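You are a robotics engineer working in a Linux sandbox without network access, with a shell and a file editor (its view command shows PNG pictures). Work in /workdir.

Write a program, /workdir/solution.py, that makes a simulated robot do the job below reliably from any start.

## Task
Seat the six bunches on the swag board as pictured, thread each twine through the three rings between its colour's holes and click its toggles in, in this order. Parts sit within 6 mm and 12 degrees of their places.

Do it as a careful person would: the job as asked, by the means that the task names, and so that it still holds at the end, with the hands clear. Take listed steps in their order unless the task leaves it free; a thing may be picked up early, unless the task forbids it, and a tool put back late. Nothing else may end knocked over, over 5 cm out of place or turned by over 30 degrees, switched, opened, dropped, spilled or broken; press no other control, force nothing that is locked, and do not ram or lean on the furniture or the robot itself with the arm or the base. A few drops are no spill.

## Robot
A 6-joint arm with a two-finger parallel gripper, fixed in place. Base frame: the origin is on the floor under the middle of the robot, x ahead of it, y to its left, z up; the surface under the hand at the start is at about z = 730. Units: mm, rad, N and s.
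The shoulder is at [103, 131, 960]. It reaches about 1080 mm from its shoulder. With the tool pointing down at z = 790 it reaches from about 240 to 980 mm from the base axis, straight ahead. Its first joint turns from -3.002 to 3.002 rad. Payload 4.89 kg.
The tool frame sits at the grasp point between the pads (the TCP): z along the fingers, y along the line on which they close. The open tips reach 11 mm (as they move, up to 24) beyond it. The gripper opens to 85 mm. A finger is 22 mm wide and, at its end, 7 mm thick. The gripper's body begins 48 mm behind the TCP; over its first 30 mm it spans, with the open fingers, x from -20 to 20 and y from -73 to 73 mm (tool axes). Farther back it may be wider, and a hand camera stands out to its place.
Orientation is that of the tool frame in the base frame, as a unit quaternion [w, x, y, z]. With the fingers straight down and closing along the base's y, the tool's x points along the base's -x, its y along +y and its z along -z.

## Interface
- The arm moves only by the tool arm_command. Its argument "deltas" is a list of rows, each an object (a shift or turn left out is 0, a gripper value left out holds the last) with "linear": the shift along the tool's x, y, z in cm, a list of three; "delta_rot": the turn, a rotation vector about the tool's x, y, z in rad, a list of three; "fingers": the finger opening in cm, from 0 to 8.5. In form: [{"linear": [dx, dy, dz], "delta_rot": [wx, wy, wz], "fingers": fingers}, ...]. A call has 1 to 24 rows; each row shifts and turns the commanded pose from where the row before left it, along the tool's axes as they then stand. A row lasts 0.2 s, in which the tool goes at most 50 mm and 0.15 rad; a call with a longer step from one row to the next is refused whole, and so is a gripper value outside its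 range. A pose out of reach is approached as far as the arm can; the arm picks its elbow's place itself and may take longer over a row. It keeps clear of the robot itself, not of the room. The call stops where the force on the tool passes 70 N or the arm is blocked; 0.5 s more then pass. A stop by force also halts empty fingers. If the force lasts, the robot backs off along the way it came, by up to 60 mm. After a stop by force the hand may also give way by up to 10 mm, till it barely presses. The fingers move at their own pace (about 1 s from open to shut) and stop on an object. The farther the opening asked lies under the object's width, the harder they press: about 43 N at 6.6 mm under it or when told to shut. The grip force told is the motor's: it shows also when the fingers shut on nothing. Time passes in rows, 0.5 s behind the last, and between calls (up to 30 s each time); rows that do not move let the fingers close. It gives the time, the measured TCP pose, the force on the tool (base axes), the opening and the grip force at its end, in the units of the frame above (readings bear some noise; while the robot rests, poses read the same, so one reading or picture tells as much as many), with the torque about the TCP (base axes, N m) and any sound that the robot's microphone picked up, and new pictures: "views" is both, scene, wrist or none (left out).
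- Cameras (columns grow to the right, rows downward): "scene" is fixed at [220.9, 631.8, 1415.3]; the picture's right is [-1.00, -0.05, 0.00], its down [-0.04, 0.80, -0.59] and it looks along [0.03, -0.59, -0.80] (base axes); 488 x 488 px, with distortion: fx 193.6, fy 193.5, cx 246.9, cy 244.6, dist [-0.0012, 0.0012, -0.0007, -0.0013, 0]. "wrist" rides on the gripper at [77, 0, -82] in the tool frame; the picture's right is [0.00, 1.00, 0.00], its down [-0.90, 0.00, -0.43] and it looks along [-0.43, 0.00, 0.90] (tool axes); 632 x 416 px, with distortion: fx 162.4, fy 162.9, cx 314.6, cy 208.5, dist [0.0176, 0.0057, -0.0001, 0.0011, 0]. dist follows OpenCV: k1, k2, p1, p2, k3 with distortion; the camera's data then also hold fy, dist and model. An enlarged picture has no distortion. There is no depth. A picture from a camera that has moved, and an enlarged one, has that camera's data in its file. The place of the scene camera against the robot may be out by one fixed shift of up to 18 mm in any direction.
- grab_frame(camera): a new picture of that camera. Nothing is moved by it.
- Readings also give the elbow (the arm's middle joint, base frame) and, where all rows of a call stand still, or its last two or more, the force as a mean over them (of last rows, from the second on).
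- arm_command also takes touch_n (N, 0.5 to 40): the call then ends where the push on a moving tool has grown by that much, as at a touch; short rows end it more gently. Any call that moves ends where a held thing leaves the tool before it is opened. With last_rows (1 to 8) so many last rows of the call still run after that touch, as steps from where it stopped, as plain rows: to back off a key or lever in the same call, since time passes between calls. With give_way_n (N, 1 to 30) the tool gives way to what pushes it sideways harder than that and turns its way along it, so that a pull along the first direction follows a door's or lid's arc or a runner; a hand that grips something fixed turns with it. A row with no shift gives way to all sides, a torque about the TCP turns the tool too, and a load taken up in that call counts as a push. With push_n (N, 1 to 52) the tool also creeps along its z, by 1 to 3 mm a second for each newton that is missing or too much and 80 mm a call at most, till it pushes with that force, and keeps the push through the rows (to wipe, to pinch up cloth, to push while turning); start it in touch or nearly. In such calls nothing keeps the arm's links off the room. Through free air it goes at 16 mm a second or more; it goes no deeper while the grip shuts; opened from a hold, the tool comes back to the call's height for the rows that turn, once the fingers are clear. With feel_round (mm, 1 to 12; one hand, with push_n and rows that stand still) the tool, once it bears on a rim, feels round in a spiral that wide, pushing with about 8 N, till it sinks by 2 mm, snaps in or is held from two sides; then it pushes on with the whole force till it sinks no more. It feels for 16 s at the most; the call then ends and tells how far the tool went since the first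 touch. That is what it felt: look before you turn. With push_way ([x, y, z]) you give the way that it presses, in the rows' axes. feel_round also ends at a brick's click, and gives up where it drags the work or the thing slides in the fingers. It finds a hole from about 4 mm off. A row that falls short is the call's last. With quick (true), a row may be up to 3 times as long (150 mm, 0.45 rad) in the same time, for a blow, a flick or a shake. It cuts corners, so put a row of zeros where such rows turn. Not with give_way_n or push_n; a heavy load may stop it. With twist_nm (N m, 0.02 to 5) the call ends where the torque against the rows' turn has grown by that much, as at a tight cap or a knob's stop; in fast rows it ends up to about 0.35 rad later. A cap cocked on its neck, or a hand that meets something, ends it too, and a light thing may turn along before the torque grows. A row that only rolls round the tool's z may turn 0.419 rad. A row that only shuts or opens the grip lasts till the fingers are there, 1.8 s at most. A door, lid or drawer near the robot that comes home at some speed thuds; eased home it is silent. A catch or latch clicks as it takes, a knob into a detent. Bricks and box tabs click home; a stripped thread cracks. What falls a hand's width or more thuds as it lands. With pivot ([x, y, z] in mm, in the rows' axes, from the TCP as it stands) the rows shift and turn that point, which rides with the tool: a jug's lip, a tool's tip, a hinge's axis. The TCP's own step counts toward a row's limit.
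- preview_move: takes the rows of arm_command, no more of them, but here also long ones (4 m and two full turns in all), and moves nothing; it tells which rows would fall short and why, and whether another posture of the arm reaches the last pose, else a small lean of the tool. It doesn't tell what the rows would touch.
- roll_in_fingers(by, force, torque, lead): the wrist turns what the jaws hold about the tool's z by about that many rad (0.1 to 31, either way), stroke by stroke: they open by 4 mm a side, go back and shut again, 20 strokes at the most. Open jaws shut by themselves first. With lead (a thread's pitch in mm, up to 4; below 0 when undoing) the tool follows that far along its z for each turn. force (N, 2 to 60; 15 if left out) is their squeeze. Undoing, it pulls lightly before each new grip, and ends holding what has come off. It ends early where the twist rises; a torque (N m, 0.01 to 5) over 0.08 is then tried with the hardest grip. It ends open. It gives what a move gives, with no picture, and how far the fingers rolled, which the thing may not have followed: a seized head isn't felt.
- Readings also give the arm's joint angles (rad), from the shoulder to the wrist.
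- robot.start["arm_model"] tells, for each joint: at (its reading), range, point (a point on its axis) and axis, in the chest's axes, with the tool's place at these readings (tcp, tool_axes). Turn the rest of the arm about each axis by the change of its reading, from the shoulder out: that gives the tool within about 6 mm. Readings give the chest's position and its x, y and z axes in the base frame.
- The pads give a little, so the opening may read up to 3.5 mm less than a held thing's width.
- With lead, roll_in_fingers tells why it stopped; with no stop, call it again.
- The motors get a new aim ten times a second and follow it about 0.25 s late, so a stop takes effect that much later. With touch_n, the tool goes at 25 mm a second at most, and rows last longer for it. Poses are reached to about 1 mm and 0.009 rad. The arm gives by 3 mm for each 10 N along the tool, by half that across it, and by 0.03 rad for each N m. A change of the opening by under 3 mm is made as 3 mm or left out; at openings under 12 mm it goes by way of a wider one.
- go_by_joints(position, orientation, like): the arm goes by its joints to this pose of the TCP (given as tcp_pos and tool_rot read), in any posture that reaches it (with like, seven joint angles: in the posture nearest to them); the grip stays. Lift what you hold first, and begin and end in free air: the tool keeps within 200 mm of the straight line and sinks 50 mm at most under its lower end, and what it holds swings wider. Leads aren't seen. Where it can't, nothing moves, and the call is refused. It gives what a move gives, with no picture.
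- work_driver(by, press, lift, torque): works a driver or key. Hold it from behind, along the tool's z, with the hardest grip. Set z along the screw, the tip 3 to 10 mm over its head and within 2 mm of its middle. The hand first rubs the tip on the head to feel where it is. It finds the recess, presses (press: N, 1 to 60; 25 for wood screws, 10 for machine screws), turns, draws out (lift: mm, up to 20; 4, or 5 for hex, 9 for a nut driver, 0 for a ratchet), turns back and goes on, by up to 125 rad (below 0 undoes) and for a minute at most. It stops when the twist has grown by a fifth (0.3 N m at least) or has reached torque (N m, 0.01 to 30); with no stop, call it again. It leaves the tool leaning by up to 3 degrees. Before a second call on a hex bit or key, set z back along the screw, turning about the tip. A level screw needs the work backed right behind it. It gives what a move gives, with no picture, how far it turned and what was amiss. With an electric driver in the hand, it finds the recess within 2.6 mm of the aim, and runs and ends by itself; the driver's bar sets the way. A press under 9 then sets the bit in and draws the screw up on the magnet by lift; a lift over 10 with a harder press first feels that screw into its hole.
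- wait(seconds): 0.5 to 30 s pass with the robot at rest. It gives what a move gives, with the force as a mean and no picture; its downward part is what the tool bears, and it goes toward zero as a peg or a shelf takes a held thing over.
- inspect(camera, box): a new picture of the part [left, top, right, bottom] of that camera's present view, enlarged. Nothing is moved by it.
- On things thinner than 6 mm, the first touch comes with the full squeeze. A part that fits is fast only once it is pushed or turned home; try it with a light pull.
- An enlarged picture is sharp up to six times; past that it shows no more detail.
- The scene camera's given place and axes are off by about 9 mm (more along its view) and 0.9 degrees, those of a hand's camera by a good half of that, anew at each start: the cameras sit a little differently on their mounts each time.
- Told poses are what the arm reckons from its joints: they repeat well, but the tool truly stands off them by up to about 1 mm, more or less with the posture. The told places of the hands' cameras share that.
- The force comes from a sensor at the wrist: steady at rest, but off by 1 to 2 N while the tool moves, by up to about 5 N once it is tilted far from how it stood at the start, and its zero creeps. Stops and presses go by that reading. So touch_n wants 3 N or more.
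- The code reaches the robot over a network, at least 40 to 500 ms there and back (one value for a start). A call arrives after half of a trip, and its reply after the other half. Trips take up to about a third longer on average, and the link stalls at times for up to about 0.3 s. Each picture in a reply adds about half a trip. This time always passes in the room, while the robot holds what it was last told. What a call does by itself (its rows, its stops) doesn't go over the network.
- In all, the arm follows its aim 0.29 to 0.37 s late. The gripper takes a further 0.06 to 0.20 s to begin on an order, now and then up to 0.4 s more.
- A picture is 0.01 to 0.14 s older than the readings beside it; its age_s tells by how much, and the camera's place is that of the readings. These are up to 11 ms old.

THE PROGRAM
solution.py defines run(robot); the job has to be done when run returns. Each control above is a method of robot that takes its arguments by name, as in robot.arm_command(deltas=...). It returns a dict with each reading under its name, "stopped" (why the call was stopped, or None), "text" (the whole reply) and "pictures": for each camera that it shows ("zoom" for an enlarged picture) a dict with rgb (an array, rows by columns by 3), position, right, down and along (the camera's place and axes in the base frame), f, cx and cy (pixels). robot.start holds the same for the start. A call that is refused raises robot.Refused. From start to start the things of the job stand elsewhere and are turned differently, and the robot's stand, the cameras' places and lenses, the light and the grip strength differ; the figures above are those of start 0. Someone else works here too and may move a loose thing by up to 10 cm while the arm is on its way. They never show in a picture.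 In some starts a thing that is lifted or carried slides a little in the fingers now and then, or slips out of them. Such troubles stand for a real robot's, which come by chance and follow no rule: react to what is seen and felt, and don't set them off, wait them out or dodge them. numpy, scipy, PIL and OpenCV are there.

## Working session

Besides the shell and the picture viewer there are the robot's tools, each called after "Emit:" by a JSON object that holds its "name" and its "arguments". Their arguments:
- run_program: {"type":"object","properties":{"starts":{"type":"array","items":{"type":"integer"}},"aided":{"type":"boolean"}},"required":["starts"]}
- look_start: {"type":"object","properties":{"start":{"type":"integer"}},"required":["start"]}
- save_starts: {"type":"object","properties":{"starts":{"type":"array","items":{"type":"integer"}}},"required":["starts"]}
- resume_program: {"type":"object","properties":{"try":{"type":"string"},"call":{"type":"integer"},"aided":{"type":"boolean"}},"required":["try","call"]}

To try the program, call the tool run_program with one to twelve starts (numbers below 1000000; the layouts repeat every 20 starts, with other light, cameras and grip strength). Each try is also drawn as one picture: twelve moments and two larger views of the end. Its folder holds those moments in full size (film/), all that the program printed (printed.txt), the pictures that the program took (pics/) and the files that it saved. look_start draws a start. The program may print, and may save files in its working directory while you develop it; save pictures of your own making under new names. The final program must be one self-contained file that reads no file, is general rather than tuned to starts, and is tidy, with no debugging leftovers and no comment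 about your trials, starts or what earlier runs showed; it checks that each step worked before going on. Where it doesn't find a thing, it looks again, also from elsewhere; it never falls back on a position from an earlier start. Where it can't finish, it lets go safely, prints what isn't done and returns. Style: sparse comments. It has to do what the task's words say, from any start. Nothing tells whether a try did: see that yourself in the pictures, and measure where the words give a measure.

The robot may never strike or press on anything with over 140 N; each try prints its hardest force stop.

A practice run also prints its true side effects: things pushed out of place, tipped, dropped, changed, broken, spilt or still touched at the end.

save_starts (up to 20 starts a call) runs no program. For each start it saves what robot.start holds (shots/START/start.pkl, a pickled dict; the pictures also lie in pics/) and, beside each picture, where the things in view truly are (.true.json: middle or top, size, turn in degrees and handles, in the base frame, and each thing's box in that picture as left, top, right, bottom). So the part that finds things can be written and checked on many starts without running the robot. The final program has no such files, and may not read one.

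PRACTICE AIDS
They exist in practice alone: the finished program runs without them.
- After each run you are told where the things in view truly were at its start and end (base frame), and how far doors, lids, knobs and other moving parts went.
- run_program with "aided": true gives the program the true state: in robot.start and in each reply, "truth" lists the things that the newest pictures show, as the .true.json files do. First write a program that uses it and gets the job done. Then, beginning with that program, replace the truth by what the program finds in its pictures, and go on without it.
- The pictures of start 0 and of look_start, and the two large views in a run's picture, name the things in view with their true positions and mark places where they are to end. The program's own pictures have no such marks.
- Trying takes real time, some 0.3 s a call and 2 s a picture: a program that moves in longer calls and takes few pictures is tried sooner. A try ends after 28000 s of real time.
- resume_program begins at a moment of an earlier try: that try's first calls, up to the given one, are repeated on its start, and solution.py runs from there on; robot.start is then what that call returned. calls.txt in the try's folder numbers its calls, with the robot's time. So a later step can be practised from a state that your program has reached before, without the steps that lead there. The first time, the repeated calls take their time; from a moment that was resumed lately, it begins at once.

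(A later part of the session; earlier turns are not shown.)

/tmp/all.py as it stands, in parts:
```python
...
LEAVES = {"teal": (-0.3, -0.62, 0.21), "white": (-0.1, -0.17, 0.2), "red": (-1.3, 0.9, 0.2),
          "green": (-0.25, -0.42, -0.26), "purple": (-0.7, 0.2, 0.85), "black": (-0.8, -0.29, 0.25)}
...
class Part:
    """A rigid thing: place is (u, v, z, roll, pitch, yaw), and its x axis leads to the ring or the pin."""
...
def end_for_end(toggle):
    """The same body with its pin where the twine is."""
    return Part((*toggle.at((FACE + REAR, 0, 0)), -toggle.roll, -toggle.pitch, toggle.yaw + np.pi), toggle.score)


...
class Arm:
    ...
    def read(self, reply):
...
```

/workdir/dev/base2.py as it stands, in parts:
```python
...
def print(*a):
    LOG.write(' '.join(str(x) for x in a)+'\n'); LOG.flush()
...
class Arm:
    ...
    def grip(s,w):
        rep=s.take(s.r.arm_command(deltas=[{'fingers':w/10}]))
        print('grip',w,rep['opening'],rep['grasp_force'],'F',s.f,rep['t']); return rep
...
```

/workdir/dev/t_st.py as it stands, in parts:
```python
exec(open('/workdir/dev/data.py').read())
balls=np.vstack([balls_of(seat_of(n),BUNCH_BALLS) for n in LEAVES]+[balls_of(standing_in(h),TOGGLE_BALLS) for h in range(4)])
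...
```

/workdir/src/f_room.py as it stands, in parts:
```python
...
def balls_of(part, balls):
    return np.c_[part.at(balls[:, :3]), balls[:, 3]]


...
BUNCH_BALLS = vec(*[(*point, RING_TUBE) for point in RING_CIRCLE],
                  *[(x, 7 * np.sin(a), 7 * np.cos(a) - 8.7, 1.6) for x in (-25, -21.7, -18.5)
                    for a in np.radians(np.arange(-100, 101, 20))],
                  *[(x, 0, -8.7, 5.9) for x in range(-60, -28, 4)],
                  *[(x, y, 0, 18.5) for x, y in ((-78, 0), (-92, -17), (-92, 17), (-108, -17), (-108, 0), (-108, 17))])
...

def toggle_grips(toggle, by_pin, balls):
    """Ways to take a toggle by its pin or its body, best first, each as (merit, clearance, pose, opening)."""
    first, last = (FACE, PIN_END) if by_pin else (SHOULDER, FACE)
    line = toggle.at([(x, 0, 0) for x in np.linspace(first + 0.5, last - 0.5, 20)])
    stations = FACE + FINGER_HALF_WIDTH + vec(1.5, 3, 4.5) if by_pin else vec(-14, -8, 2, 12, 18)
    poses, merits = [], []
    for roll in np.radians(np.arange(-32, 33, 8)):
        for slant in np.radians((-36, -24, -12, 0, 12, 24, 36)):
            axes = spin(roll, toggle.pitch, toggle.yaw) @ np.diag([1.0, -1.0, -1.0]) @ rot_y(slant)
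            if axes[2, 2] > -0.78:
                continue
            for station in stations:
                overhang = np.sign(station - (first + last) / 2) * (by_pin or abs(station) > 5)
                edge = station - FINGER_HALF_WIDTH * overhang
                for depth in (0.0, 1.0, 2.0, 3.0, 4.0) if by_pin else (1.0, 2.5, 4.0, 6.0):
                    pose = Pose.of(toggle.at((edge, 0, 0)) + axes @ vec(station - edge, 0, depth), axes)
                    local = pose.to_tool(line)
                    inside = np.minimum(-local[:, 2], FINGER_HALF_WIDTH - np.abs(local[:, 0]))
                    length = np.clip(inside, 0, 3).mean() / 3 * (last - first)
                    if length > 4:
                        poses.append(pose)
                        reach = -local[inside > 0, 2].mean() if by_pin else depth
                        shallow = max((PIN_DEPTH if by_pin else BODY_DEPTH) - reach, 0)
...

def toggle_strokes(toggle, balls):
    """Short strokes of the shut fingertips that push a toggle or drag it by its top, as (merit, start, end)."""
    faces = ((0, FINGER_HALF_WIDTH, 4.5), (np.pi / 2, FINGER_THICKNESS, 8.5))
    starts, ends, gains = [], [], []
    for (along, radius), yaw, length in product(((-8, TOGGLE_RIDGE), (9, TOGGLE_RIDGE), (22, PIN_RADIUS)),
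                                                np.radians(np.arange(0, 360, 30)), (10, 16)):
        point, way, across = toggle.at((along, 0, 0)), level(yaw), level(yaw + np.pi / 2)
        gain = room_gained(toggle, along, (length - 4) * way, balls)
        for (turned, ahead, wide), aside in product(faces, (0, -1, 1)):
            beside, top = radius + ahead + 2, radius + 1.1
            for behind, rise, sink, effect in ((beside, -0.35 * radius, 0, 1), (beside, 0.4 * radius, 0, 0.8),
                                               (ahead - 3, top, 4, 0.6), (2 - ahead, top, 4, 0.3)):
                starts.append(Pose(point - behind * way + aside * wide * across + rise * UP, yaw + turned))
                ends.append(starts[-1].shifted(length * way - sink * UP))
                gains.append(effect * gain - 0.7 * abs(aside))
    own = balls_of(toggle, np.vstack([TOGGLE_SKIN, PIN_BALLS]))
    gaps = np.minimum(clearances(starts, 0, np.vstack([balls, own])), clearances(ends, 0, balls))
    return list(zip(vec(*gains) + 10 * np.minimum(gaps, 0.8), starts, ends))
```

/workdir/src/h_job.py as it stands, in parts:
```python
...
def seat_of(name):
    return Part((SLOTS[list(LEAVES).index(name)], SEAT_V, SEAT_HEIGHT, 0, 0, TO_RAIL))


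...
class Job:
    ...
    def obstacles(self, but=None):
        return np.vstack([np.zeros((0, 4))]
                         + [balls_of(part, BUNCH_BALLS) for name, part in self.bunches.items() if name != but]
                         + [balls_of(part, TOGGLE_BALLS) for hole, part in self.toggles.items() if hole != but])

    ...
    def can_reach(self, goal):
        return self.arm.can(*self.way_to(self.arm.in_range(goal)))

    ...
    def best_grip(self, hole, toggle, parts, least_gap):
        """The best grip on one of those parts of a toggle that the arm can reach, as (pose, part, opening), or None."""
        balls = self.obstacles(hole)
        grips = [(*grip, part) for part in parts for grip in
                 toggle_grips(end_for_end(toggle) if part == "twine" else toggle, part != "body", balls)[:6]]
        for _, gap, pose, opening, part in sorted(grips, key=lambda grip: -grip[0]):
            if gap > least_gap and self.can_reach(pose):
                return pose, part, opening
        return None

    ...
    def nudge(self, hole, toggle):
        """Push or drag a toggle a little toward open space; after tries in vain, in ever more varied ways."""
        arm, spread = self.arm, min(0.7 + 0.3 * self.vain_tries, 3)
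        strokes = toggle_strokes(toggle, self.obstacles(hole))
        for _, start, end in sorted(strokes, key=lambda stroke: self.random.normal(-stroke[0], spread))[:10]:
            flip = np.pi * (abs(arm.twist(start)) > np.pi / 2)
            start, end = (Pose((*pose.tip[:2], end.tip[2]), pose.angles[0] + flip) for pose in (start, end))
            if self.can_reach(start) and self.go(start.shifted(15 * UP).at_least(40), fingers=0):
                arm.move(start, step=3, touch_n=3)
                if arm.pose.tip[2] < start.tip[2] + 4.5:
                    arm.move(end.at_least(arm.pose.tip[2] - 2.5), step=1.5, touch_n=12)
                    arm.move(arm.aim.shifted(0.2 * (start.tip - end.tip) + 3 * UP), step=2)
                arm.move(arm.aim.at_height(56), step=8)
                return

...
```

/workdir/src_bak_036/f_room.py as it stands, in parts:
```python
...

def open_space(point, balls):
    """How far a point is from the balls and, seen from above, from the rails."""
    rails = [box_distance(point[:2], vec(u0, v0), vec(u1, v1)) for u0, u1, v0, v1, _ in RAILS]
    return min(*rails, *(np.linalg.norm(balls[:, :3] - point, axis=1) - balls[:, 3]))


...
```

Emit:
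{"name": "run_program", "arguments": {"starts": [53,54,55,56,57,58,59,60,61,62], "aided": true}}

```text
start 53: the program ran to its end; ended at 1085 s after 721 calls; force stops 0; side effects: none; picture: runs/045_start53/film.png
truly, at the start (base frame, mm): ringed willow bunch middle [469.0, -437.0, 759.0], turned 45.0 degrees; ringed bud bunch middle [617.0, -288.0, 759.0], turned 45.0 degrees; ringed berry bunch middle [320.0, -585.0, 759.0], turned 45.0 degrees; ringed fern bunch middle [691.0, -214.0, 759.0], turned 45.0 degrees; ringed heather bunch middle [394.0, -511.0, 759.0], turned 45.0 degrees; ringed eucalyptus bunch middle [543.0, -363.0, 759.0], turned 45.0 degrees; red twine middle [180.0, -590.0, 743.0]; blue twine middle [696.0, -74.0, 743.0]; blue toggle middle [810.0, -157.0, 747.0], turned 45.0 degrees; blue toggle middle [779.0, -188.0, 747.0], turned 45.0 degrees; swag board middle [438.0, -332.0, 743.0], turned 45.0 degrees; bud posy middle [856.0, 216.0, 806.0], turned -135.0 degrees
truly, at the end (base frame, mm): ringed willow bunch middle [190.0, -473.0, 759.0], turned 45.0 degrees; ringed bud bunch middle [254.0, -410.0, 759.0], turned 45.0 degrees; ringed berry bunch middle [318.0, -346.0, 759.0], turned 45.0 degrees; ringed fern bunch middle [452.0, -211.0, 759.0], turned 46.0 degrees; ringed heather bunch middle [515.0, -148.0, 759.0], turned 45.0 degrees; ringed eucalyptus bunch middle [579.0, -84.0, 759.0], turned 45.0 degrees; red twine middle [190.0, -398.0, 756.0]; red toggle middle [306.0, -240.0, 767.0], turned 110.0 degrees; blue twine middle [505.0, -88.0, 756.0]; blue toggle middle [570.0, 24.0, 767.0], turned -134.0 degrees; blue toggle middle [346.0, -200.0, 767.0], turned 72.0 degrees; swag board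 middle [438.0, -332.0, 743.0], turned 45.0 degrees
Done: six bunches seated, two twines threaded, four toggles in.

start 54: the program ran to its end; ended at 1147 s after 778 calls; force stops 0; side effects: none; picture: runs/045_start54/film.png
truly, at the start (base frame, mm): ringed willow bunch middle [469.0, -508.0, 759.0], turned 45.0 degrees; ringed bud bunch middle [617.0, -359.0, 759.0], turned 45.0 degrees; ringed berry bunch middle [320.0, -656.0, 759.0], turned 45.0 degrees; ringed fern bunch middle [691.0, -285.0, 759.0], turned 45.0 degrees; ringed heather bunch middle [394.0, -582.0, 759.0], turned 45.0 degrees; ringed eucalyptus bunch middle [543.0, -433.0, 759.0], turned 45.0 degrees; red twine middle [180.0, -661.0, 743.0]; red toggle middle [263.0, -775.0, 747.0], turned 45.0 degrees; red toggle middle [294.0, -744.0, 747.0], turned 45.0 degrees; blue twine middle [696.0, -145.0, 743.0]; blue toggle middle [810.0, -227.0, 747.0], turned 45.0 degrees; blue toggle middle [779.0, -258.0, 747.0], turned 45.0 degrees; swag board middle [438.0, -403.0, 743.0], turned 45.0 degrees; swag leaflet middle [735.0, -673.0, 863.0], turned -126.0 degrees
truly, at the end (base frame, mm): ringed willow bunch middle [189.0, -542.0, 759.0], turned 45.0 degrees; ringed bud bunch middle [255.0, -481.0, 759.0], turned 45.0 degrees; ringed berry bunch middle [318.0, -416.0, 759.0], turned 45.0 degrees; ringed fern bunch middle [452.0, -282.0, 759.0], turned 45.0 degrees; ringed heather bunch middle [516.0, -219.0, 759.0], turned 45.0 degrees; ringed eucalyptus bunch middle [579.0, -154.0, 759.0], turned 45.0 degrees; red twine middle [185.0, -468.0, 755.0]; red toggle middle [82.0, -535.0, 767.0], turned 175.0 degrees; red toggle middle [306.0, -311.0, 767.0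], turned 111.0 degrees; blue twine middle [508.0, -152.0, 755.0]; blue toggle middle [570.0, -47.0, 767.0], turned -133.0 degrees; blue toggle middle [346.0, -271.0, 767.0], turned 134.0 degrees; swag board middle [438.0, -403.0, 743.0], turned 45.0 degrees
Done: six bunches seated, two twines threaded, four toggles in.

start 55: the program ran to its end; ended at 1137 s after 672 calls; force stops 0; side effects: none; picture: runs/045_start55/film.png
truly, at the start (base frame, mm): ringed willow bunch middle [610.0, -507.0, 759.0], turned 45.0 degrees; ringed bud bunch middle [759.0, -359.0, 759.0], turned 45.0 degrees; ringed berry bunch middle [462.0, -656.0, 759.0], turned 45.0 degrees; ringed fern bunch middle [833.0, -284.0, 759.0], turned 45.0 degrees; ringed heather bunch middle [536.0, -582.0, 759.0], turned 45.0 degrees; ringed eucalyptus bunch middle [684.0, -433.0, 759.0], turned 45.0 degrees; red twine middle [322.0, -661.0, 743.0]; red toggle middle [404.0, -774.0, 747.0], turned 45.0 degrees; red toggle middle [435.0, -743.0, 747.0], turned 45.0 degrees; blue twine middle [838.0, -145.0, 743.0]; blue toggle middle [951.0, -227.0, 747.0], turned 45.0 degrees; blue toggle middle [920.0, -258.0, 747.0], turned 45.0 degrees; swag board middle [580.0, -403.0, 743.0], turned 45.0 degrees
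truly, at the end (base frame, mm): ringed willow bunch middle [334.0, -545.0, 759.0], turned 45.0 degrees; ringed bud bunch middle [395.0, -480.0, 759.0], turned 45.0 degrees; ringed berry bunch middle [459.0, -416.0, 759.0], turned 45.0 degrees; ringed fern bunch middle [594.0, -282.0, 759.0], turned 46.0 degrees; ringed heather bunch middle [658.0, -219.0, 759.0], turned 46.0 degrees; ringed eucalyptus bunch middle [722.0, -155.0, 759.0], turned 46.0 degrees; red twine middle [332.0, -473.0, 756.0]; red toggle middle [448.0, -310.0, 767.0], turned -9.0 degrees; blue twine middle [648.0, -156.0, 756.0]; blue toggle middle [712.0, -46.0, 767.0], turned -134.0 degrees; blue toggle middle [487.0, -271.0, 767.0], turned -80.0 degrees; swag board middle [580.0, -403.0, 743.0], turned 45.0 degrees
Done: six bunches seated, two twines threaded, four toggles in.

start 56: the program ran to its end; ended at 1981 s after 1057 calls; force stops 0; side effects: none; picture: runs/045_start56/film.png
truly, at the start (base frame, mm): ringed willow bunch middle [575.0, -401.0, 759.0], turned 45.0 degrees; ringed bud bunch middle [723.0, -253.0, 759.0], turned 45.0 degrees; ringed berry bunch middle [464.0, -579.0, 759.0], turned -125.0 degrees; ringed fern bunch middle [797.0, -178.0, 759.0], turned 45.0 degrees; ringed heather bunch middle [501.0, -475.0, 759.0], turned 45.0 degrees; ringed eucalyptus bunch middle [649.0, -327.0, 759.0], turned 45.0 degrees; red twine middle [287.0, -555.0, 743.0]; red toggle middle [369.0, -668.0, 747.0], turned 45.0 degrees; red toggle middle [400.0, -637.0, 747.0], turned 45.0 degrees; blue twine middle [802.0, -38.0, 743.0]; blue toggle middle [916.0, -121.0, 747.0], turned 45.0 degrees; blue toggle middle [885.0, -152.0, 747.0], turned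 45.0 degrees; swag board middle [545.0, -297.0, 743.0], turned 45.0 degrees
truly, at the end (base frame, mm): ringed willow bunch middle [297.0, -439.0, 759.0], turned 45.0 degrees; ringed bud bunch middle [360.0, -375.0, 759.0], turned 45.0 degrees; ringed berry bunch middle [422.0, -309.0, 759.0], turned 45.0 degrees; ringed fern bunch middle [558.0, -176.0, 759.0], turned 45.0 degrees; ringed heather bunch middle [622.0, -113.0, 759.0], turned 45.0 degrees; ringed eucalyptus bunch middle [687.0, -49.0, 759.0], turned 45.0 degrees; red twine middle [292.0, -365.0, 755.0]; red toggle middle [188.0, -429.0, 767.0], turned 174.0 degrees; red toggle middle [412.0, -204.0, 767.0], turned -71.0 degrees; blue twine middle [650.0, -29.0, 750.0]; blue toggle middle [676.0, 60.0, 767.0], turned -134.0 degrees; blue toggle middle [500.0, -172.0, 747.0], turned 89.0 degrees; swag board middle [545.0, -297.0, 743.0], turned 45.0 degrees
Stopped: a blue toggle would not click in
Not done: click in the inner blue toggle

start 57: the program ran to its end; ended at 2320 s after 1096 calls; force stops 0; side effects: none; picture: runs/045_start57/film.png
truly, at the start (base frame, mm): ringed willow bunch middle [539.0, -437.0, 759.0], turned 45.0 degrees; ringed bud bunch middle [688.0, -288.0, 759.0], turned 45.0 degrees; ringed berry bunch middle [391.0, -585.0, 759.0], turned 45.0 degrees; ringed fern bunch middle [762.0, -214.0, 759.0], turned 45.0 degrees; ringed heather bunch middle [465.0, -511.0, 759.0], turned 45.0 degrees; ringed eucalyptus bunch middle [614.0, -362.0, 759.0], turned 45.0 degrees; red twine middle [251.0, -590.0, 743.0]; blue twine middle [767.0, -74.0, 743.0]; blue toggle middle [881.0, -156.0, 747.0], turned 45.0 degrees; blue toggle middle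 [850.0, -187.0, 747.0], turned 45.0 degrees; swag board middle [509.0, -332.0, 743.0], turned 45.0 degrees
truly, at the end (base frame, mm): ringed willow bunch middle [262.0, -474.0, 759.0], turned 45.0 degrees; ringed bud bunch middle [325.0, -411.0, 759.0], turned 45.0 degrees; ringed berry bunch middle [388.0, -346.0, 759.0], turned 45.0 degrees; ringed fern bunch middle [523.0, -211.0, 759.0], turned 45.0 degrees; ringed heather bunch middle [586.0, -148.0, 759.0], turned 45.0 degrees; ringed eucalyptus bunch middle [650.0, -84.0, 759.0], turned 45.0 degrees; red twine middle [241.0, -519.0, 745.0]; red toggle middle [334.0, -704.0, 747.0], turned 45.0 degrees; red toggle middle [329.0, -340.0, 747.0], turned -45.0 degrees; blue twine middle [767.0, -74.0, 743.0]; blue toggle middle [881.0, -156.0, 747.0], turned 45.0 degrees; blue toggle middle [850.0, -188.0, 747.0], turned 45.0 degrees; swag board middle [509.0, -332.0, 743.0], turned 45.0 degrees; swag leaflet middle [828.0, -571.0, 863.0], turned -145.0 degrees
Stopped: the red twine would not go through the ring of the red bunch
Not done: thread the red twine; thread the blue twine; click in the outer red toggle; click in the inner red toggle; click in the inner blue toggle; click in the outer blue toggle

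start 58: the program ran to its end; ended at 1176 s after 765 calls; force stops 0; side effects: none; picture: runs/045_start58/film.png
truly, at the start (base frame, mm): ringed willow bunch middle [539.0, -437.0, 759.0], turned 45.0 degrees; ringed bud bunch middle [688.0, -288.0, 759.0], turned 45.0 degrees; ringed berry bunch middle [391.0, -585.0, 759.0], turned 45.0 degrees; ringed fern bunch middle [823.0, -248.0, 759.0], turned -135.0 degrees; ringed heather bunch middle [465.0, -511.0, 759.0], turned 45.0 degrees; ringed eucalyptus bunch middle [614.0, -363.0, 759.0], turned 45.0 degrees; red twine middle [251.0, -590.0, 743.0]; red toggle middle [333.0, -704.0, 747.0], turned 45.0 degrees; red toggle middle [364.0, -673.0, 747.0], turned 45.0 degrees; blue twine middle [767.0, -74.0, 743.0]; blue toggle middle [881.0, -157.0, 747.0], turned 45.0 degrees; blue toggle middle [850.0, -188.0, 747.0], turned 45.0 degrees; swag board middle [509.0, -332.0, 743.0], turned 45.0 degrees
truly, at the end (base frame, mm): ringed willow bunch middle [259.0, -471.0, 759.0], turned 44.0 degrees; ringed bud bunch middle [325.0, -410.0, 759.0], turned 44.0 degrees; ringed berry bunch middle [388.0, -345.0, 759.0], turned 45.0 degrees; ringed fern bunch middle [523.0, -214.0, 759.0], turned 43.0 degrees; ringed heather bunch middle [587.0, -148.0, 759.0], turned 45.0 degrees; ringed eucalyptus bunch middle [649.0, -84.0, 759.0], turned 45.0 degrees; red twine middle [257.0, -399.0, 754.0]; red toggle middle [153.0, -464.0, 767.0], turned 173.0 degrees; red toggle middle [377.0, -240.0, 767.0], turned 173.0 degrees; blue twine middle [577.0, -81.0, 754.0]; blue toggle middle [641.0, 24.0, 767.0], turned 45.0 degrees; blue toggle middle [417.0, -200.0, 767.0], turned 160.0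 degrees; swag board middle [509.0, -332.0, 743.0], turned 45.0 degrees
Done: six bunches seated, two twines threaded, four toggles in.

start 59: the program ran to its end; ended at 1115 s after 652 calls; force stops 0; side effects: none; picture: runs/045_start59/film.png
truly, at the start (base frame, mm): ringed willow bunch middle [504.0, -401.0, 759.0], turned 45.0 degrees; ringed bud bunch middle [653.0, -253.0, 759.0], turned 45.0 degrees; ringed berry bunch middle [356.0, -550.0, 759.0], turned 45.0 degrees; ringed fern bunch middle [727.0, -178.0, 759.0], turned 45.0 degrees; ringed heather bunch middle [430.0, -476.0, 759.0], turned 45.0 degrees; ringed eucalyptus bunch middle [578.0, -327.0, 759.0], turned 45.0 degrees; red twine middle [216.0, -555.0, 743.0]; red toggle middle [298.0, -668.0, 747.0], turned 45.0 degrees; red toggle middle [329.0, -637.0, 747.0], turned 45.0 degrees; blue twine middle [732.0, -39.0, 743.0]; blue toggle middle [845.0, -121.0, 747.0], turned 45.0 degrees; blue toggle middle [814.0, -152.0, 747.0], turned 45.0 degrees; swag board middle [474.0, -297.0, 743.0], turned 45.0 degrees
truly, at the end (base frame, mm): ringed willow bunch middle [226.0, -438.0, 759.0], turned 45.0 degrees; ringed bud bunch middle [289.0, -374.0, 759.0], turned 45.0 degrees; ringed berry bunch middle [354.0, -310.0, 759.0], turned 45.0 degrees; ringed fern bunch middle [488.0, -176.0, 759.0], turned 46.0 degrees; ringed heather bunch middle [552.0, -112.0, 759.0], turned 45.0 degrees; ringed eucalyptus bunch middle [615.0, -48.0, 759.0], turned 45.0 degrees; red twine middle [223.0, -364.0, 754.0]; red toggle middle [118.0, -429.0, 767.0], turned 148.0 degrees; red toggle middle [342.0, -204.0, 767.0], turned 171.0 degrees; blue twine middle [542.0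, -46.0, 754.0]; blue toggle middle [606.0, 59.0, 767.0], turned -134.0 degrees; blue toggle middle [381.0, -165.0, 767.0], turned -81.0 degrees; swag board middle [474.0, -297.0, 743.0], turned 45.0 degrees; swag leaflet middle [825.0, -484.0, 863.0], turned -117.0 degrees
Done: six bunches seated, two twines threaded, four toggles in.

start 60: the program ran to its end; ended at 455 s after 223 calls; force stops 0; side effects: none; picture: runs/045_start60/film.png
truly, at the start (base frame, mm): ringed willow bunch middle [539.0, -366.0, 759.0], turned 45.0 degrees; ringed bud bunch middle [688.0, -218.0, 759.0], turned 45.0 degrees; ringed berry bunch middle [391.0, -515.0, 759.0], turned 45.0 degrees; ringed fern bunch middle [762.0, -143.0, 759.0], turned 45.0 degrees; ringed heather bunch middle [465.0, -440.0, 759.0], turned 45.0 degrees; ringed eucalyptus bunch middle [614.0, -292.0, 759.0], turned 45.0 degrees; red twine middle [251.0, -520.0, 743.0]; blue twine middle [767.0, -3.0, 743.0]; blue toggle middle [881.0, -86.0, 747.0], turned 45.0 degrees; blue toggle middle [850.0, -117.0, 747.0], turned 45.0 degrees; swag board middle [509.0, -262.0, 743.0], turned 45.0 degrees
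truly, at the end (base frame, mm): ringed willow bunch middle [261.0, -402.0, 759.0], turned 45.0 degrees; ringed bud bunch middle [326.0, -339.0, 759.0], turned 45.0 degrees; ringed berry bunch middle [389.0, -275.0, 759.0], turned 45.0 degrees; ringed fern bunch middle [523.0, -141.0, 759.0], turned 45.0 degrees; ringed heather bunch middle [587.0, -77.0, 759.0], turned 45.0 degrees; ringed eucalyptus bunch middle [651.0, -13.0, 759.0], turned 45.0 degrees; red twine middle [250.0, -523.0, 744.0]; red toggle middle [333.0, -633.0, 747.0], turned 45.0 degrees; red toggle middle [340.0, -615.0, 747.0], turned -118.0 degrees; blue twine middle [767.0, -3.0, 743.0]; blue toggle middle [881.0, -86.0, 747.0], turned 45.0 degrees; blue toggle middle [850.0, -117.0, 747.0], turned 45.0 degrees; swag board middle [509.0, -262.0, 743.0], turned 45.0 degrees; swag leaflet middle [809.0, -485.0, 863.0], turned -146.0 degrees
Stopped: a red toggle was not found
Not done: thread the red twine; thread the blue twine; click in the outer red toggle; click in the inner red toggle; click in the inner blue toggle; click in the outer blue toggle

start 61: the program ran to its end; ended at 2239 s after 1020 calls; force stops 0; side effects: none; picture: runs/045_start61/film.png
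truly, at the start (base frame, mm): ringed willow bunch middle [610.0, -507.0, 759.0], turned 45.0 degrees; ringed bud bunch middle [759.0, -359.0, 759.0], turned 45.0 degrees; ringed berry bunch middle [462.0, -656.0, 759.0], turned 45.0 degrees; ringed fern bunch middle [833.0, -284.0, 759.0], turned 45.0 degrees; ringed heather bunch middle [536.0, -582.0, 759.0], turned 45.0 degrees; ringed eucalyptus bunch middle [684.0, -433.0, 759.0], turned 45.0 degrees; red twine middle [322.0, -661.0, 743.0]; red toggle middle [404.0, -774.0, 747.0], turned 45.0 degrees; red toggle middle [435.0, -743.0, 747.0], turned 45.0 degrees; blue twine middle [838.0, -145.0, 743.0]; blue toggle middle [920.0, -258.0, 747.0], turned 45.0 degrees
truly, at the end (base frame, mm): ringed willow bunch middle [332.0, -545.0, 759.0], turned 45.0 degrees; ringed bud bunch middle [395.0, -481.0, 759.0], turned 45.0 degrees; ringed berry bunch middle [458.0, -417.0, 759.0], turned 45.0 degrees; ringed fern bunch middle [593.0, -283.0, 759.0], turned 45.0 degrees; ringed heather bunch middle [656.0, -219.0, 759.0], turned 45.0 degrees; ringed eucalyptus bunch middle [720.0, -155.0, 759.0], turned 45.0 degrees; red twine middle [294.0, -619.0, 744.0]; red toggle middle [404.0, -775.0, 747.0], turned 45.0 degrees; red toggle middle [336.0, -476.0, 747.0], turned 132.0 degrees; blue twine middle [838.0, -145.0, 743.0]; blue toggle middle [951.0, -227.0, 747.0], turned 45.0 degrees; blue toggle middle [920.0, -258.0, 747.0], turned 45.0 degrees; swag board middle [580.0, -403.0, 743.0], turned 45.0 degrees; swag leaflet middle [948.0, -595.0, 863.0], turned -129.0 degrees
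Stopped: the red twine would not go through the ring of the white bunch
Not done: thread the red twine; thread the blue twine; click in the outer red toggle; click in the inner red toggle; click in the inner blue toggle; click in the outer blue toggle

start 62: the program ran to its end; ended at 2486 s after 1121 calls; force stops 0; side effects: none; picture: runs/045_start62/film.png
truly, at the start (base frame, mm): ringed willow bunch middle [433.0, -472.0, 759.0], turned 45.0 degrees; ringed bud bunch middle [582.0, -324.0, 759.0], turned 45.0 degrees; ringed berry bunch middle [285.0, -621.0, 759.0], turned 45.0 degrees; ringed fern bunch middle [656.0, -249.0, 759.0], turned 45.0 degrees; ringed heather bunch middle [359.0, -546.0, 759.0], turned 45.0 degrees; ringed eucalyptus bunch middle [508.0, -398.0, 759.0], turned 45.0 degrees; red twine middle [145.0, -626.0, 743.0]; red toggle middle [227.0, -739.0, 747.0], turned 45.0 degrees; red toggle middle [258.0, -708.0, 747.0], turned 45.0 degrees; blue twine middle [661.0, -110.0, 743.0]; blue toggle middle [775.0, -192.0, 747.0], turned 45.0 degrees; blue toggle middle [743.0, -223.0, 747.0], turned 45.0 degrees; swag board middle [403.0, -368.0, 743.0], turned 45.0 degrees
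truly, at the end (base frame, mm): ringed willow bunch middle [155.0, -509.0, 759.0], turned 45.0 degrees; ringed bud bunch middle [219.0, -445.0, 759.0], turned 45.0 degrees; ringed berry bunch middle [281.0, -381.0, 759.0], turned 45.0 degrees; ringed fern bunch middle [416.0, -247.0, 759.0], turned 45.0 degrees; ringed heather bunch middle [479.0, -183.0, 759.0], turned 45.0 degrees; ringed eucalyptus bunch middle [546.0, -120.0, 759.0], turned 47.0 degrees; red twine middle [176.0, -509.0, 748.0]; red toggle middle [227.0, -739.0, 747.0], turned 45.0 degrees; red toggle middle [260.0, -292.0, 763.0], turned 136.0 degrees; blue twine middle [617.0, -83.0, 744.0]; blue toggle middle [775.0, -192.0, 747.0], turned 45.0 degrees; blue toggle middle [474.0, -124.0, 747.0], turned -47.0 degrees; swag board middle [403.0, -368.0, 743.0], turned 45.0 degrees; swag leaflet middle [736.0, -586.0, 863.0], turned -144.0 degrees
Stopped: the blue twine would not go through the ring of the purple bunch
Not done: thread the blue twine; click in the outer red toggle; click in the inner red toggle; click in the inner blue toggle; click in the outer blue toggle
```

```bash
cd /workdir && for s in 56 57 61 62; do echo "== $s"; grep -E '^[^#]|STOP' runs/045_start$s/log.txt | dev/f > /tmp/l$s; n=$(grep -n nudge /tmp/l$s | head -1 | cut -d: -f1); tail -n +$((n-7)) /tmp/l$s | grep -E 'DROP|mt =|take =|best_grip = \[|roll_over|line_up' | cut -c1-75 | head -22; echo ...;  grep 'mt =' /tmp/l$s | tail -2 | cut -c1-75; done
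```

```text
== 56
>> #431 line_up 2 [228.2 120.3 6.5] r0 p0.0 y-168.7 s0.96
<< #440 mt = [228.3 120.4 6.5] r0 p0.0 y-169.5 s0.98 | blue e [-0.7 1. 1.7]
>> #440 line_up 2 [228.3 120.4 6.5] r0 p0.0 y-169.5 s0.98
<< #449 mt = [227.6 121.4 6.5] r0 p0.0 y-174.6 s0.97 | blue e [-0.6 1.8 1.7
<< #459 mt = [227.8 121.5 6.5] r0 p0.0 y-174.8 s0.98 | blue e [-0.5 1.9 1.7
<< #469 mt = [228. 121.6 6.5] r0 p0.0 y-177.7 s0.97 | blue e [-1. 1.4 1.7] 
<< #470 best_grip = [Pose([257.1 122.9 4.9],[ 2.3 12. 8. ]), twine, 12.00]
<< #475 take = Hold([-28.6 -0. -7.1],12)
<< #483 mt = [233.5 119.9 6.5] r0 p0.0 y-177.6 s0.96 | blue e [-1.1 1.2 1.7
<< #484 best_grip = [Pose([206.5 118.2 2.5],[-177.6 -0. 8. ]), pin, 12.00]
<< #488 take = Hold([-26.6 -0. -4.2],0)
DROP at [207.1 118.5 14.2] [-177.5 0.1 8.2] work/g/thread/g/fetch
<< #498 mt = [232.6 117.4 6.5] r0 p0.0 y-178.3 s0.97 | blue e [-0.7 1.5 1.7
<< #499 best_grip = [Pose([205.5 116. 4.6],[-178.3 -0. 16. ]), pin, 12.00]
<< #505 take = None
<< #509 mt = [233.4 118.3 6.5] r0 p0.0 y-175.2 s0.96 | blue e [-0.5 1.5 1.7
<< #510 best_grip = [Pose([206.5 114.9 2.7],[-175.2 -0. 16. ]), pin, 12.00]
<< #514 take = Hold([-27. -0. -3.6],0)
<< #524 mt = [230.4 158.6 22.5] r0 p0.0 y179.9 s0.98 | blue e [-0.7 1.2 1.7
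<< #533 take = Hold([11.4 0. -3.7],-0)
<< #542 mt = [192.6 126.6 10.3] r10 p21.5 y-174.1 s0.97 | blue e [-0.7 2. 1
<< #543 best_grip = [Pose([165.4 125.8 13.5],[179.9 -1.7 -14.9]), pin, 12.0
...
<< #1033 mt = [ 60.2 115.7 6.5] r0 p0.0 y133.8 s0.95 | blue e [-0.5 1.8 1.7
<< #1043 mt = [ 60.2 115.6 6.5] r0 p0.0 y134.0 s0.93 | blue e [-0.6 1.7 1.7
== 57
<< #272 take = Hold([10.7 0. -3.5],0)
DROP at [-235.5 138.6 27.3] [-3.8 0.1 0.2] work/g/thread/g/feed
<< #283 mt = [-226.1 125.6 6.5] r0 p0.0 y-50.0 s0.99 | red e [-0.5 -0.2 0.4
<< #293 mt = [-226.1 125.5 6.5] r0 p0.0 y-50.1 s0.98 | red e [-0.4 -0.2 0.4
<< #294 best_grip = [Pose([-217.8 115.9 7.3],[-50.1 24. -8. ]), body, 20.00
<< #298 take = Hold([-12.9 -0. -2.8],24)
<< #308 mt = [-231.2 159. 22.5] r0 p0.0 y-0.5 s0.99 | red e [-0.4 -0.9 0.4]
<< #317 take = Hold([10.9 -0. -3.7],-0)
<< #326 mt = [-192.7 126.4 10.8] r-20 p20.9 y-3.1 s0.96 | red e [-0.3 -1. 0
<< #327 best_grip = [Pose([-165.5 126.1 12.6],[-0.2 -2.9 7.5]), pin, 12.00]
<< #331 take = Hold([-26.9 0. 3. ],-24)
DROP at [-119.6 145.6 30.5] [ -0.2 -11.1 2.6] work/g/thread/g/draw/g/lay
<< #344 mt = [-144.2 143.8 22.5] r0 p0.0 y-6.3 s1.00 | red e [-0.4 -0.2 0.4
<< #359 take = Hold([10.1 -0. -2.6],0)
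DROP at [-141.6 129.1 26.9] [-5.2 -0. -0.1] work/g/thread/g/feed
<< #370 mt = [-131.9 117.9 6.5] r0 p0.0 y-7.0 s0.94 | red e [-0.8 -0.7 0.4]
<< #371 best_grip = [Pose([-160.1 121.9 2.5],[173. 0. -8.]), twine, 12.00]
<< #376 take = Hold([-28.5 -0. -4.6],0)
<< #384 mt = [-140.2 117.1 6.5] r0 p0.0 y-12.8 s0.93 | red e [-0.7 -0.4 0.4
>> #384 line_up 1 [-140.2 117.1 6.5] r0 p0.0 y-12.8 s0.93
<< #393 mt = [-139.3 118.6 6.5] r0 p0.0 y-6.7 s0.93 | red e [-0.4 -0.6 0.4]
>> #393 line_up 1 [-139.3 118.6 6.5] r0 p0.0 y-6.7 s0.93
...
<< #1072 mt = [-137.8 120.5 6.5] r0 p0.0 y0.3 s0.90 | red e [-0.3 -1. 0.4] 
<< #1082 mt = [-137.9 120.7 6.5] r0 p0.0 y0.8 s0.92 | red e [-0.4 -0.7 0.4]
== 61
<< #284 mt = [-226. 119.9 6.5] r0 p0.0 y-2.0 s0.95 | red e [-0.5 -0.6 0.4] 
<< #285 best_grip = [Pose([-254.5 120.9 2.5],[178. 0. 0.]), twine, 12.00]
<< #290 take = Hold([-28.5 -0. -3.7],0)
<< #298 mt = [-229.2 118.4 6.5] r0 p0.0 y-7.6 s0.95 | red e [-1.6 -0.4 0.4]
<< #308 mt = [-228.8 118.4 6.5] r0 p0.0 y-8.8 s0.96 | red e [-1.2 -0.5 0.4]
<< #318 mt = [-229. 118.4 6.5] r0 p0.0 y-7.3 s0.96 | red e [-0.7 -1.1 0.4] 
>> #318 line_up 1 [-229. 118.4 6.5] r0 p0.0 y-7.3 s0.96
<< #327 mt = [-228.7 118.7 6.5] r0 p0.0 y-3.1 s0.95 | red e [-0.3 -0.4 0.4]
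>> #327 line_up 1 [-228.7 118.7 6.5] r0 p0.0 y-3.1 s0.95
<< #336 mt = [-228.5 118.6 6.5] r0 p0.0 y-2.1 s0.96 | red e [-0.8 -1.2 0.4]
<< #346 mt = [-228.6 118.9 6.5] r0 p0.0 y-2.2 s0.96 | red e [-0.9 -0.9 0.4]
<< #356 mt = [-228.5 118.9 6.5] r0 p0.0 y-2.1 s0.95 | red e [-0.8 -0.9 0.4]
>> #356 line_up 1 [-228.5 118.9 6.5] r0 p0.0 y-2.1 s0.95
<< #365 mt = [-228.6 118.8 6.5] r0 p0.0 y-2.2 s0.96 | red e [-0.9 -1. 0.4] 
>> #365 line_up 1 [-228.6 118.8 6.5] r0 p0.0 y-2.2 s0.96
<< #374 mt = [-228.7 118.8 6.5] r0 p0.0 y-1.4 s0.96 | red e [-1. -0.9 0.4] 
<< #384 mt = [-228.5 118.9 6.5] r0 p0.0 y-1.6 s0.95 | red e [-0.8 -0.9 0.4]
<< #394 mt = [-228.8 118.9 6.5] r0 p0.0 y-0.9 s0.95 | red e [-1.1 -0.7 0.4]
>> #394 line_up 1 [-228.8 118.9 6.5] r0 p0.0 y-0.9 s0.95
<< #403 mt = [-228.4 118.9 6.5] r0 p0.0 y-1.4 s0.96 | red e [-0.7 -0.8 0.4]
>> #403 line_up 1 [-228.4 118.9 6.5] r0 p0.0 y-1.4 s0.96
<< #412 mt = [-228.8 119.1 6.5] r0 p0.0 y-1.0 s0.95 | red e [-1.1 -0.6 0.4]
...
<< #996 mt = [-229.6 120.3 6.5] r0 p0.0 y-2.3 s0.96 | red e [-1.2 -0.2 0.4]
<< #1006 mt = [-229.4 120.2 6.5] r0 p0.0 y-2.6 s0.96 | red e [-1. -0.3 0.4]
== 62
>> #404 line_up 2 [228.9 116.2 6.5] r0 p0.0 y-173.3 s0.93
<< #413 mt = [228.7 117.7 6.5] r0 p0.0 y-173.8 s0.91 | blue e [ 0.5 -0.6 1.
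>> #413 line_up 2 [228.7 117.7 6.5] r0 p0.0 y-173.8 s0.91
<< #422 mt = [228.4 118.5 6.5] r0 p0.0 y-177.4 s0.92 | blue e [ 0.8 -0.2 1.
<< #432 mt = [228.5 118.4 6.5] r0 p0.0 y-176.9 s0.91 | blue e [ 1. -0.3 1.8
<< #442 mt = [228.4 118.5 6.5] r0 p0.0 y-177.2 s0.92 | blue e [ 0.9 -0.2 1.
>> #442 line_up 2 [228.4 118.5 6.5] r0 p0.0 y-177.2 s0.92
<< #451 mt = [228.2 119. 6.5] r0 p0.0 y-176.7 s0.92 | blue e [0.6 0.3 1.8] 
>> #451 line_up 2 [228.2 119. 6.5] r0 p0.0 y-176.7 s0.92
<< #460 mt = [228.3 120.1 6.5] r0 p0.0 y-176.4 s0.92 | blue e [ 0.8 -0.1 1.
<< #470 mt = [228.1 120.3 6.5] r0 p0.0 y-177.9 s0.92 | blue e [0.6 0.3 1.8]
<< #480 mt = [228.4 120.4 6.5] r0 p0.0 y-177.3 s0.92 | blue e [0.8 0.3 1.8]
<< #490 mt = [228.3 120.3 6.5] r0 p0.0 y-177.6 s0.92 | blue e [0.8 0.3 1.8]
<< #500 mt = [228.3 120.3 6.5] r0 p0.0 y-177.9 s0.91 | blue e [0.8 0.2 1.8]
<< #510 mt = [228.3 120.4 6.5] r0 p0.0 y-177.4 s0.91 | blue e [0.8 0.3 1.8]
<< #520 mt = [228.1 120.2 6.5] r0 p0.0 y-178.1 s0.92 | blue e [0.6 0.2 1.8]
<< #530 mt = [228.6 127.6 6.5] r0 p0.0 y-179.1 s0.91 | blue e [ 0.3 -0.1 1.
>> #530 roll_over 2 [228.6 127.6 6.5] r0 p0.0 y-179.1 s0.91 [226.1 127.6 6.
<< #539 mt = [228.5 120.4 6.5] r0 p0.0 y-179.6 s0.93 | blue e [0.9 0.5 1.8]
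<< #549 mt = [228.5 120.3 6.5] r0 p0.0 y-179.7 s0.90 | blue e [0.9 0.4 1.8]
<< #559 mt = [228.5 120. 6.5] r0 p0.0 y179.8 s0.91 | blue e [ 0.2 -0.6 1.8]
<< #569 mt = [228.5 120. 6.5] r0 p0.0 y179.3 s0.91 | blue e [ 0.2 -0.5 1.8]
...
<< #1098 mt = [228.4 119.7 6.5] r0 p0.0 y-179.6 s0.91 | blue e [ 0.9 -0.2 1
<< #1108 mt = [228.7 128.1 6.5] r0 p0.0 y176.1 s0.91 | blue e [ 0.5 -0.7 1.
```

```bash
cd /workdir && cat > dev/t_cmp.py <<'EOF'
exec(open('/workdir/dev/data.py').read())
new=toggle_grips
src=open('/workdir/src_bak_036/f_room.py').read()
exec(src[src.index('def toggle_grips'):src.index('def open_space')]); old=toggle_grips
balls=np.vstack([balls_of(seat_of(n),BUNCH_BALLS) for n in LEAVES])
for u,v,y in ((-228.8,119,-1),(-137.8,120.5,0.3),(228.3,120.3,-177.6),(233.5,119.9,-177.6),(-235,120.7,0),(60.2,115.7,133.8)):
    t=Part((u,v,6.5,0,0,np.radians(y)))
    print(u,v,y)
    for nm,f in (('old',old),('new',new)):
        o=[]
        for n,g in (('body',f(t,False,balls)),('pin',f(t,True,balls)),('tw',f(end_for_end(t),True,balls))):
            o.append((n,round(max(x[1] for x in g[:6]),1),round(max(x[1] for x in g),1)))
        print('   ',nm,o)
EOF
python3 dev/t_cmp.py | sed 's/np.float[0-9]*//g'; grep -E 'best_grip|tow|nudge' /tmp/l61 | sed -n 12,30p | cut -c1-100; grep -c CANNOT runs/045_start{56,57,61,62}/log.txt
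```

```text
-228.8 119 -1
    old [('body', (-1.9), (-1.7)), ('pin', (-0.7), (-0.7)), ('tw', (-0.5), (-0.4))]
    new [('body', (-1.9), (-1.7)), ('pin', (-2.6), (-1.1)), ('tw', (-2.0), (-0.6))]
-137.8 120.5 0.3
    old [('body', (-2.5), (-2.0)), ('pin', (-0.8), (-0.8)), ('tw', (-0.6), (0.2))]
    new [('body', (-2.5), (-2.0)), ('pin', (-2.1), (-1.3)), ('tw', (-0.6), (0.0))]
228.3 120.3 -177.6
    old [('body', (-2.2), (-2.0)), ('pin', (-0.5), (-0.5)), ('tw', (-0.4), (-0.2))]
    new [('body', (-2.2), (-2.0)), ('pin', (-2.4), (-1.2)), ('tw', (-1.7), (-0.4))]
233.5 119.9 -177.6
    old [('body', (-1.9), (-1.8)), ('pin', (1.0), (1.0)), ('tw', (-1.6), (-1.6))]
    new [('body', (-1.9), (-1.8)), ('pin', (0.9), (1.1)), ('tw', (-1.9), (-1.6))]
-235 120.7 0
    old [('body', (-2.7), (-2.0)), ('pin', (1.3), (1.3)), ('tw', (-2.4), (-2.3))]
    new [('body', (-2.7), (-2.0)), ('pin', (1.3), (1.3)), ('tw', (-2.4), (-2.2))]
60.2 115.7 133.8
    old [('body', (-2.1), (-1.6)), ('pin', (-2.8), (-2.8)), ('tw', (-3.5), (-3.5))]
    new [('body', (-2.1), (-1.6)), ('pin', (-2.8), (-2.8)), ('tw', (-4.1), (-3.8))]
>> #384 nudge 1 [-228.5 118.9 6.5] r0 p0.0 y-1.6 s0.95
>> #412 nudge 1 [-228.8 119.1 6.5] r0 p0.0 y-1.0 s0.95
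>> #422 nudge 1 [-228.7 119.1 6.5] r0 p0.0 y-0.9 s0.95
>> #450 nudge 1 [-228.5 119.2 6.5] r0 p0.0 y-0.8 s0.96
>> #460 nudge 1 [-228.8 119.3 6.5] r0 p0.0 y-0.7 s0.95
>> #479 tow 1 [-229. 119.3 6.5] r0 p0.0 y-0.1 s0.95 20
>> #479 nudge 1 [-229. 119.3 6.5] r0 p0.0 y-0.1 s0.95
>> #489 nudge 1 [-228.6 119.2 6.5] r0 p0.0 y-1.2 s0.94
>> #499 nudge 1 [-229.2 119.2 6.5] r0 p0.0 y-0.5 s0.96
>> #527 nudge 1 [-228.6 119.4 6.5] r0 p0.0 y-1.1 s0.95
>> #537 nudge 1 [-228.8 119.3 6.5] r0 p0.0 y-0.3 s0.96
>> #547 tow 1 [-228.4 119.5 6.5] r0 p0.0 y-0.2 s0.96 20
>> #547 nudge 1 [-228.4 119.5 6.5] r0 p0.0 y-0.2 s0.96
>> #557 tow 1 [-228.6 119.4 6.5] r0 p0.0 y-0.3 s0.96 20
>> #557 nudge 1 [-228.6 119.4 6.5] r0 p0.0 y-0.3 s0.96
>> #567 nudge 1 [-228.4 119.4 6.5] r0 p0.0 y-0.3 s0.96
>> #577 nudge 1 [-228.7 119.5 6.5] r0 p0.0 y-0.5 s0.95
>> #587 tow 1 [-228.7 119.6 6.5] r0 p0.0 y-0.4 s0.95 20
>> #587 nudge 1 [-228.7 119.6 6.5] r0 p0.0 y-0.4 s0.95
runs/045_start56/log.txt:4
runs/045_start57/log.txt:0
runs/045_start61/log.txt:0
runs/045_start62/log.txt:2
```

```bash
cd /workdir && python3 - <<'EOF'
p='src/f_room.py'; s=open(p).read()
def rep(a,b):
    global s
    assert s.count(a)==1,a
    s=s.replace(a,b)
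rep("(0.0, 1.0, 2.0, 3.0, 4.0) if by_pin","(0.0, 1.0, 1.8, 2.5, 3.2, 4.0) if by_pin")
rep("def toggle_strokes(toggle, balls):","def toggle_strokes(toggle, balls, urge):")
rep("gains.append(effect * gain - ","gains.append(effect * (gain + urge) - ")
open(p,'w').write(s)
p='src/h_job.py'; s=open(p).read()
rep('''        grips = [(*grip, part) for part in parts for grip in
                 toggle_grips(end_for_end(toggle) if part == "twine" else toggle, part != "body", balls)[:6]]
        for _, gap, pose, opening, part in sorted(grips, key=lambda grip: -grip[0]):
            if gap > least_gap and self.can_reach(pose):
''','''        grips = [(*grip, part) for part in parts for grip in
                 toggle_grips(end_for_end(toggle) if part == "twine" else toggle, part != "body", balls)
                 if grip[1] > least_gap]
        for _, _, pose, opening, part in sorted(grips, key=lambda grip: -grip[0])[:12]:
            if self.can_reach(pose):
''')
rep("""        arm, spread = self.arm, min(0.7 + 0.3 * self.vain_tries, 3)
        strokes = toggle_strokes(toggle, self.obstacles(hole))
""","""        arm, spread = self.arm, min(0.7 + 0.3 * self.vain_tries, 3)
        strokes = toggle_strokes(toggle, self.obstacles(hole), 5 * spread)
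""")
open(p,'w').write(s)
EOF
python3 dev/t_cmp.py | sed 's/np.float[0-9]*//g' | grep -v old; grep -E '^[^#]|STOP' runs/045_start60/log.txt | dev/f | sed -n '/thread red/,$p' | cut -c1-150 | head -20; grep -E 'look' runs/045_start60/log.txt | tail -12 | cut -c1-100; tac /tmp/l56 | grep -E 'DROP|mt =' | cut -c1-70 | sed -n 1,34p | tac | awk 'NR<12 || NR%4==0'
```

```text
-228.8 119 -1
    new [('body', (-1.9), (-1.7)), ('pin', (-2.6), (-1.1)), ('tw', (-2.0), (-0.6))]
-137.8 120.5 0.3
    new [('body', (-2.5), (-2.0)), ('pin', (-2.1), (-1.3)), ('tw', (-0.7), (0.0))]
228.3 120.3 -177.6
    new [('body', (-2.2), (-2.0)), ('pin', (-2.9), (-1.2)), ('tw', (-1.7), (-0.4))]
233.5 119.9 -177.6
    new [('body', (-1.9), (-1.8)), ('pin', (1.0), (1.1)), ('tw', (-1.9), (-1.6))]
-235 120.7 0
    new [('body', (-2.7), (-2.0)), ('pin', (1.3), (1.3)), ('tw', (-2.2), (-2.2))]
60.2 115.7 133.8
    new [('body', (-2.1), (-1.6)), ('pin', (-2.8), (-2.8)), ('tw', (-4.1), (-3.8))]
>> #184 thread red
<< #188 mt = [-343.4 -134.5 6.5] r0 p0.0 y-89.9 s0.98 | red e [ 1. -0.1 0.8] 0 90
>> #189 seat teal
<< #193 measure_bunch = [-274.4 128. 17.7] r0 p-0.1 y89.7 s0.76 | willow err [1.1 0.9 0. ] 0 0
>> #193 feed 1 [-343.4 -134.5 6.5] r0 p0.0 y-89.9 s0.98 Pose([-343.4 -124. 2.8],[270.1 0. 0. ]) [-274.4 128. 17.7] r0 p-0.1 y89.7 s0.76
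<< #198 take = Hold([10.3 0. -4.3],-0)
DROP at [-342.8 -124.5 26.5] [-90. -0.1 -0.1] work/g/thread/g/feed
<< #206 mt = None
>> #208 survey 0.00
>> #212 survey 60.00
<< #218 mt = None
FAILED ['thread the red twine', 'thread the blue twine', 'click in the outer red toggle', 'click in the inner red toggle', 'click in the inner blue to
FRAME [509.22, -260.25, 741.25] 45.013090081486496 [2.6202, 1.6268, -1.2937, -0.0033, -0.008, 0.0013] cpu 31.547363933000003
END [('willow', ([-275.7, 75.3, 17.7]), 0, 0), ('bud', ([-185.2, 73.9, 17.7]), 0, 0), ('berry', ([-95.4, 74.6, 17.7]), 0, 0), ('fern', ([94.1, 74.6, 1
#191 look v063 work/g/thread/g/seat/g/measure_bunch/look_at
#193 look v064 work/g/thread/g/seat/g/measure_bunch/look_at
#196 look v065 work/g/thread/g/feed/take_toggle/_take2/g/take
#206 look v066 work/g/thread/find_toggle/g/measure_toggle/look_at
#208 look v067 work/g/thread/find_toggle/toggle_candidates/look_at
#210 look v068 work/g/thread/find_toggle/toggle_candidates/g/survey
#212 look v069 work/g/thread/find_toggle/toggle_candidates/g/survey
#214 look v070 work/g/thread/find_toggle/toggle_candidates/g/survey
#216 look v071 work/g/thread/find_toggle/toggle_candidates/g/survey
#218 look v072 work/g/thread/find_toggle/g/measure_toggle/look_at
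#221 look v073 
#223 look v074 
DROP at [-42.2 162.7 63.3] [30.9 -0.1 0.2] work/g/plug/g/insert
<< #680 mt = [-74.6 170.1 22.5] r0 p0.0 y5.1 s0.98 | red e [-1.2 1.7 1
<< #698 mt = [-51.2 157.9 22.5] r0 p0.0 y55.3 s0.98 | red e [-0.9 1.3 
<< #719 mt = [ 386.9 -134.2 6.5] r0 p0.0 y-90.2 s0.99 | blue e [-1.6 1
<< #740 mt = [ 71.8 116.2 10.5] r-4 p-14.6 y139.9 s0.98 | blue e [-1.1
<< #750 mt = [ 71.9 116.1 10.1] r-5 p-14.0 y140.1 s0.99 | blue e [-1.1
<< #760 mt = [ 68.9 119.7 6.5] r0 p0.0 y143.8 s0.95 | blue e [-0.1 1.7
<< #770 mt = [ 68.4 119.2 6.5] r0 p0.0 y141.8 s0.96 | blue e [-0.5 1.3
<< #780 mt = [ 68.4 118.8 6.5] r0 p0.0 y141.1 s0.96 | blue e [-0.5 1. 
<< #790 mt = [ 68.2 118.9 6.5] r0 p0.0 y140.5 s0.95 | blue e [-0.6 1.1
<< #800 mt = [ 68.3 118.9 6.5] r0 p0.0 y140.1 s0.96 | blue e [-0.5 1.1
<< #810 mt = [ 68.1 118.9 6.5] r0 p0.0 y140.8 s0.95 | blue e [-0.8 1.1
<< #863 mt = [ 67. 117.5 6.5] r0 p0.0 y132.2 s0.96 | blue e [-0.7 0.8 
<< #903 mt = [ 62.3 114.8 6.5] r0 p0.0 y125.2 s0.98 | blue e [-0.7 1.3
<< #943 mt = [ 60.2 115.3 6.5] r0 p0.0 y131.7 s0.95 | blue e [-0.4 1.5
<< #983 mt = [ 60.3 115.5 6.5] r0 p0.0 y133.9 s0.94 | blue e [-0.5 1.6
<< #1023 mt = [ 60.2 115.6 6.5] r0 p0.0 y134.2 s0.95 | blue e [-0.5 1.
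```

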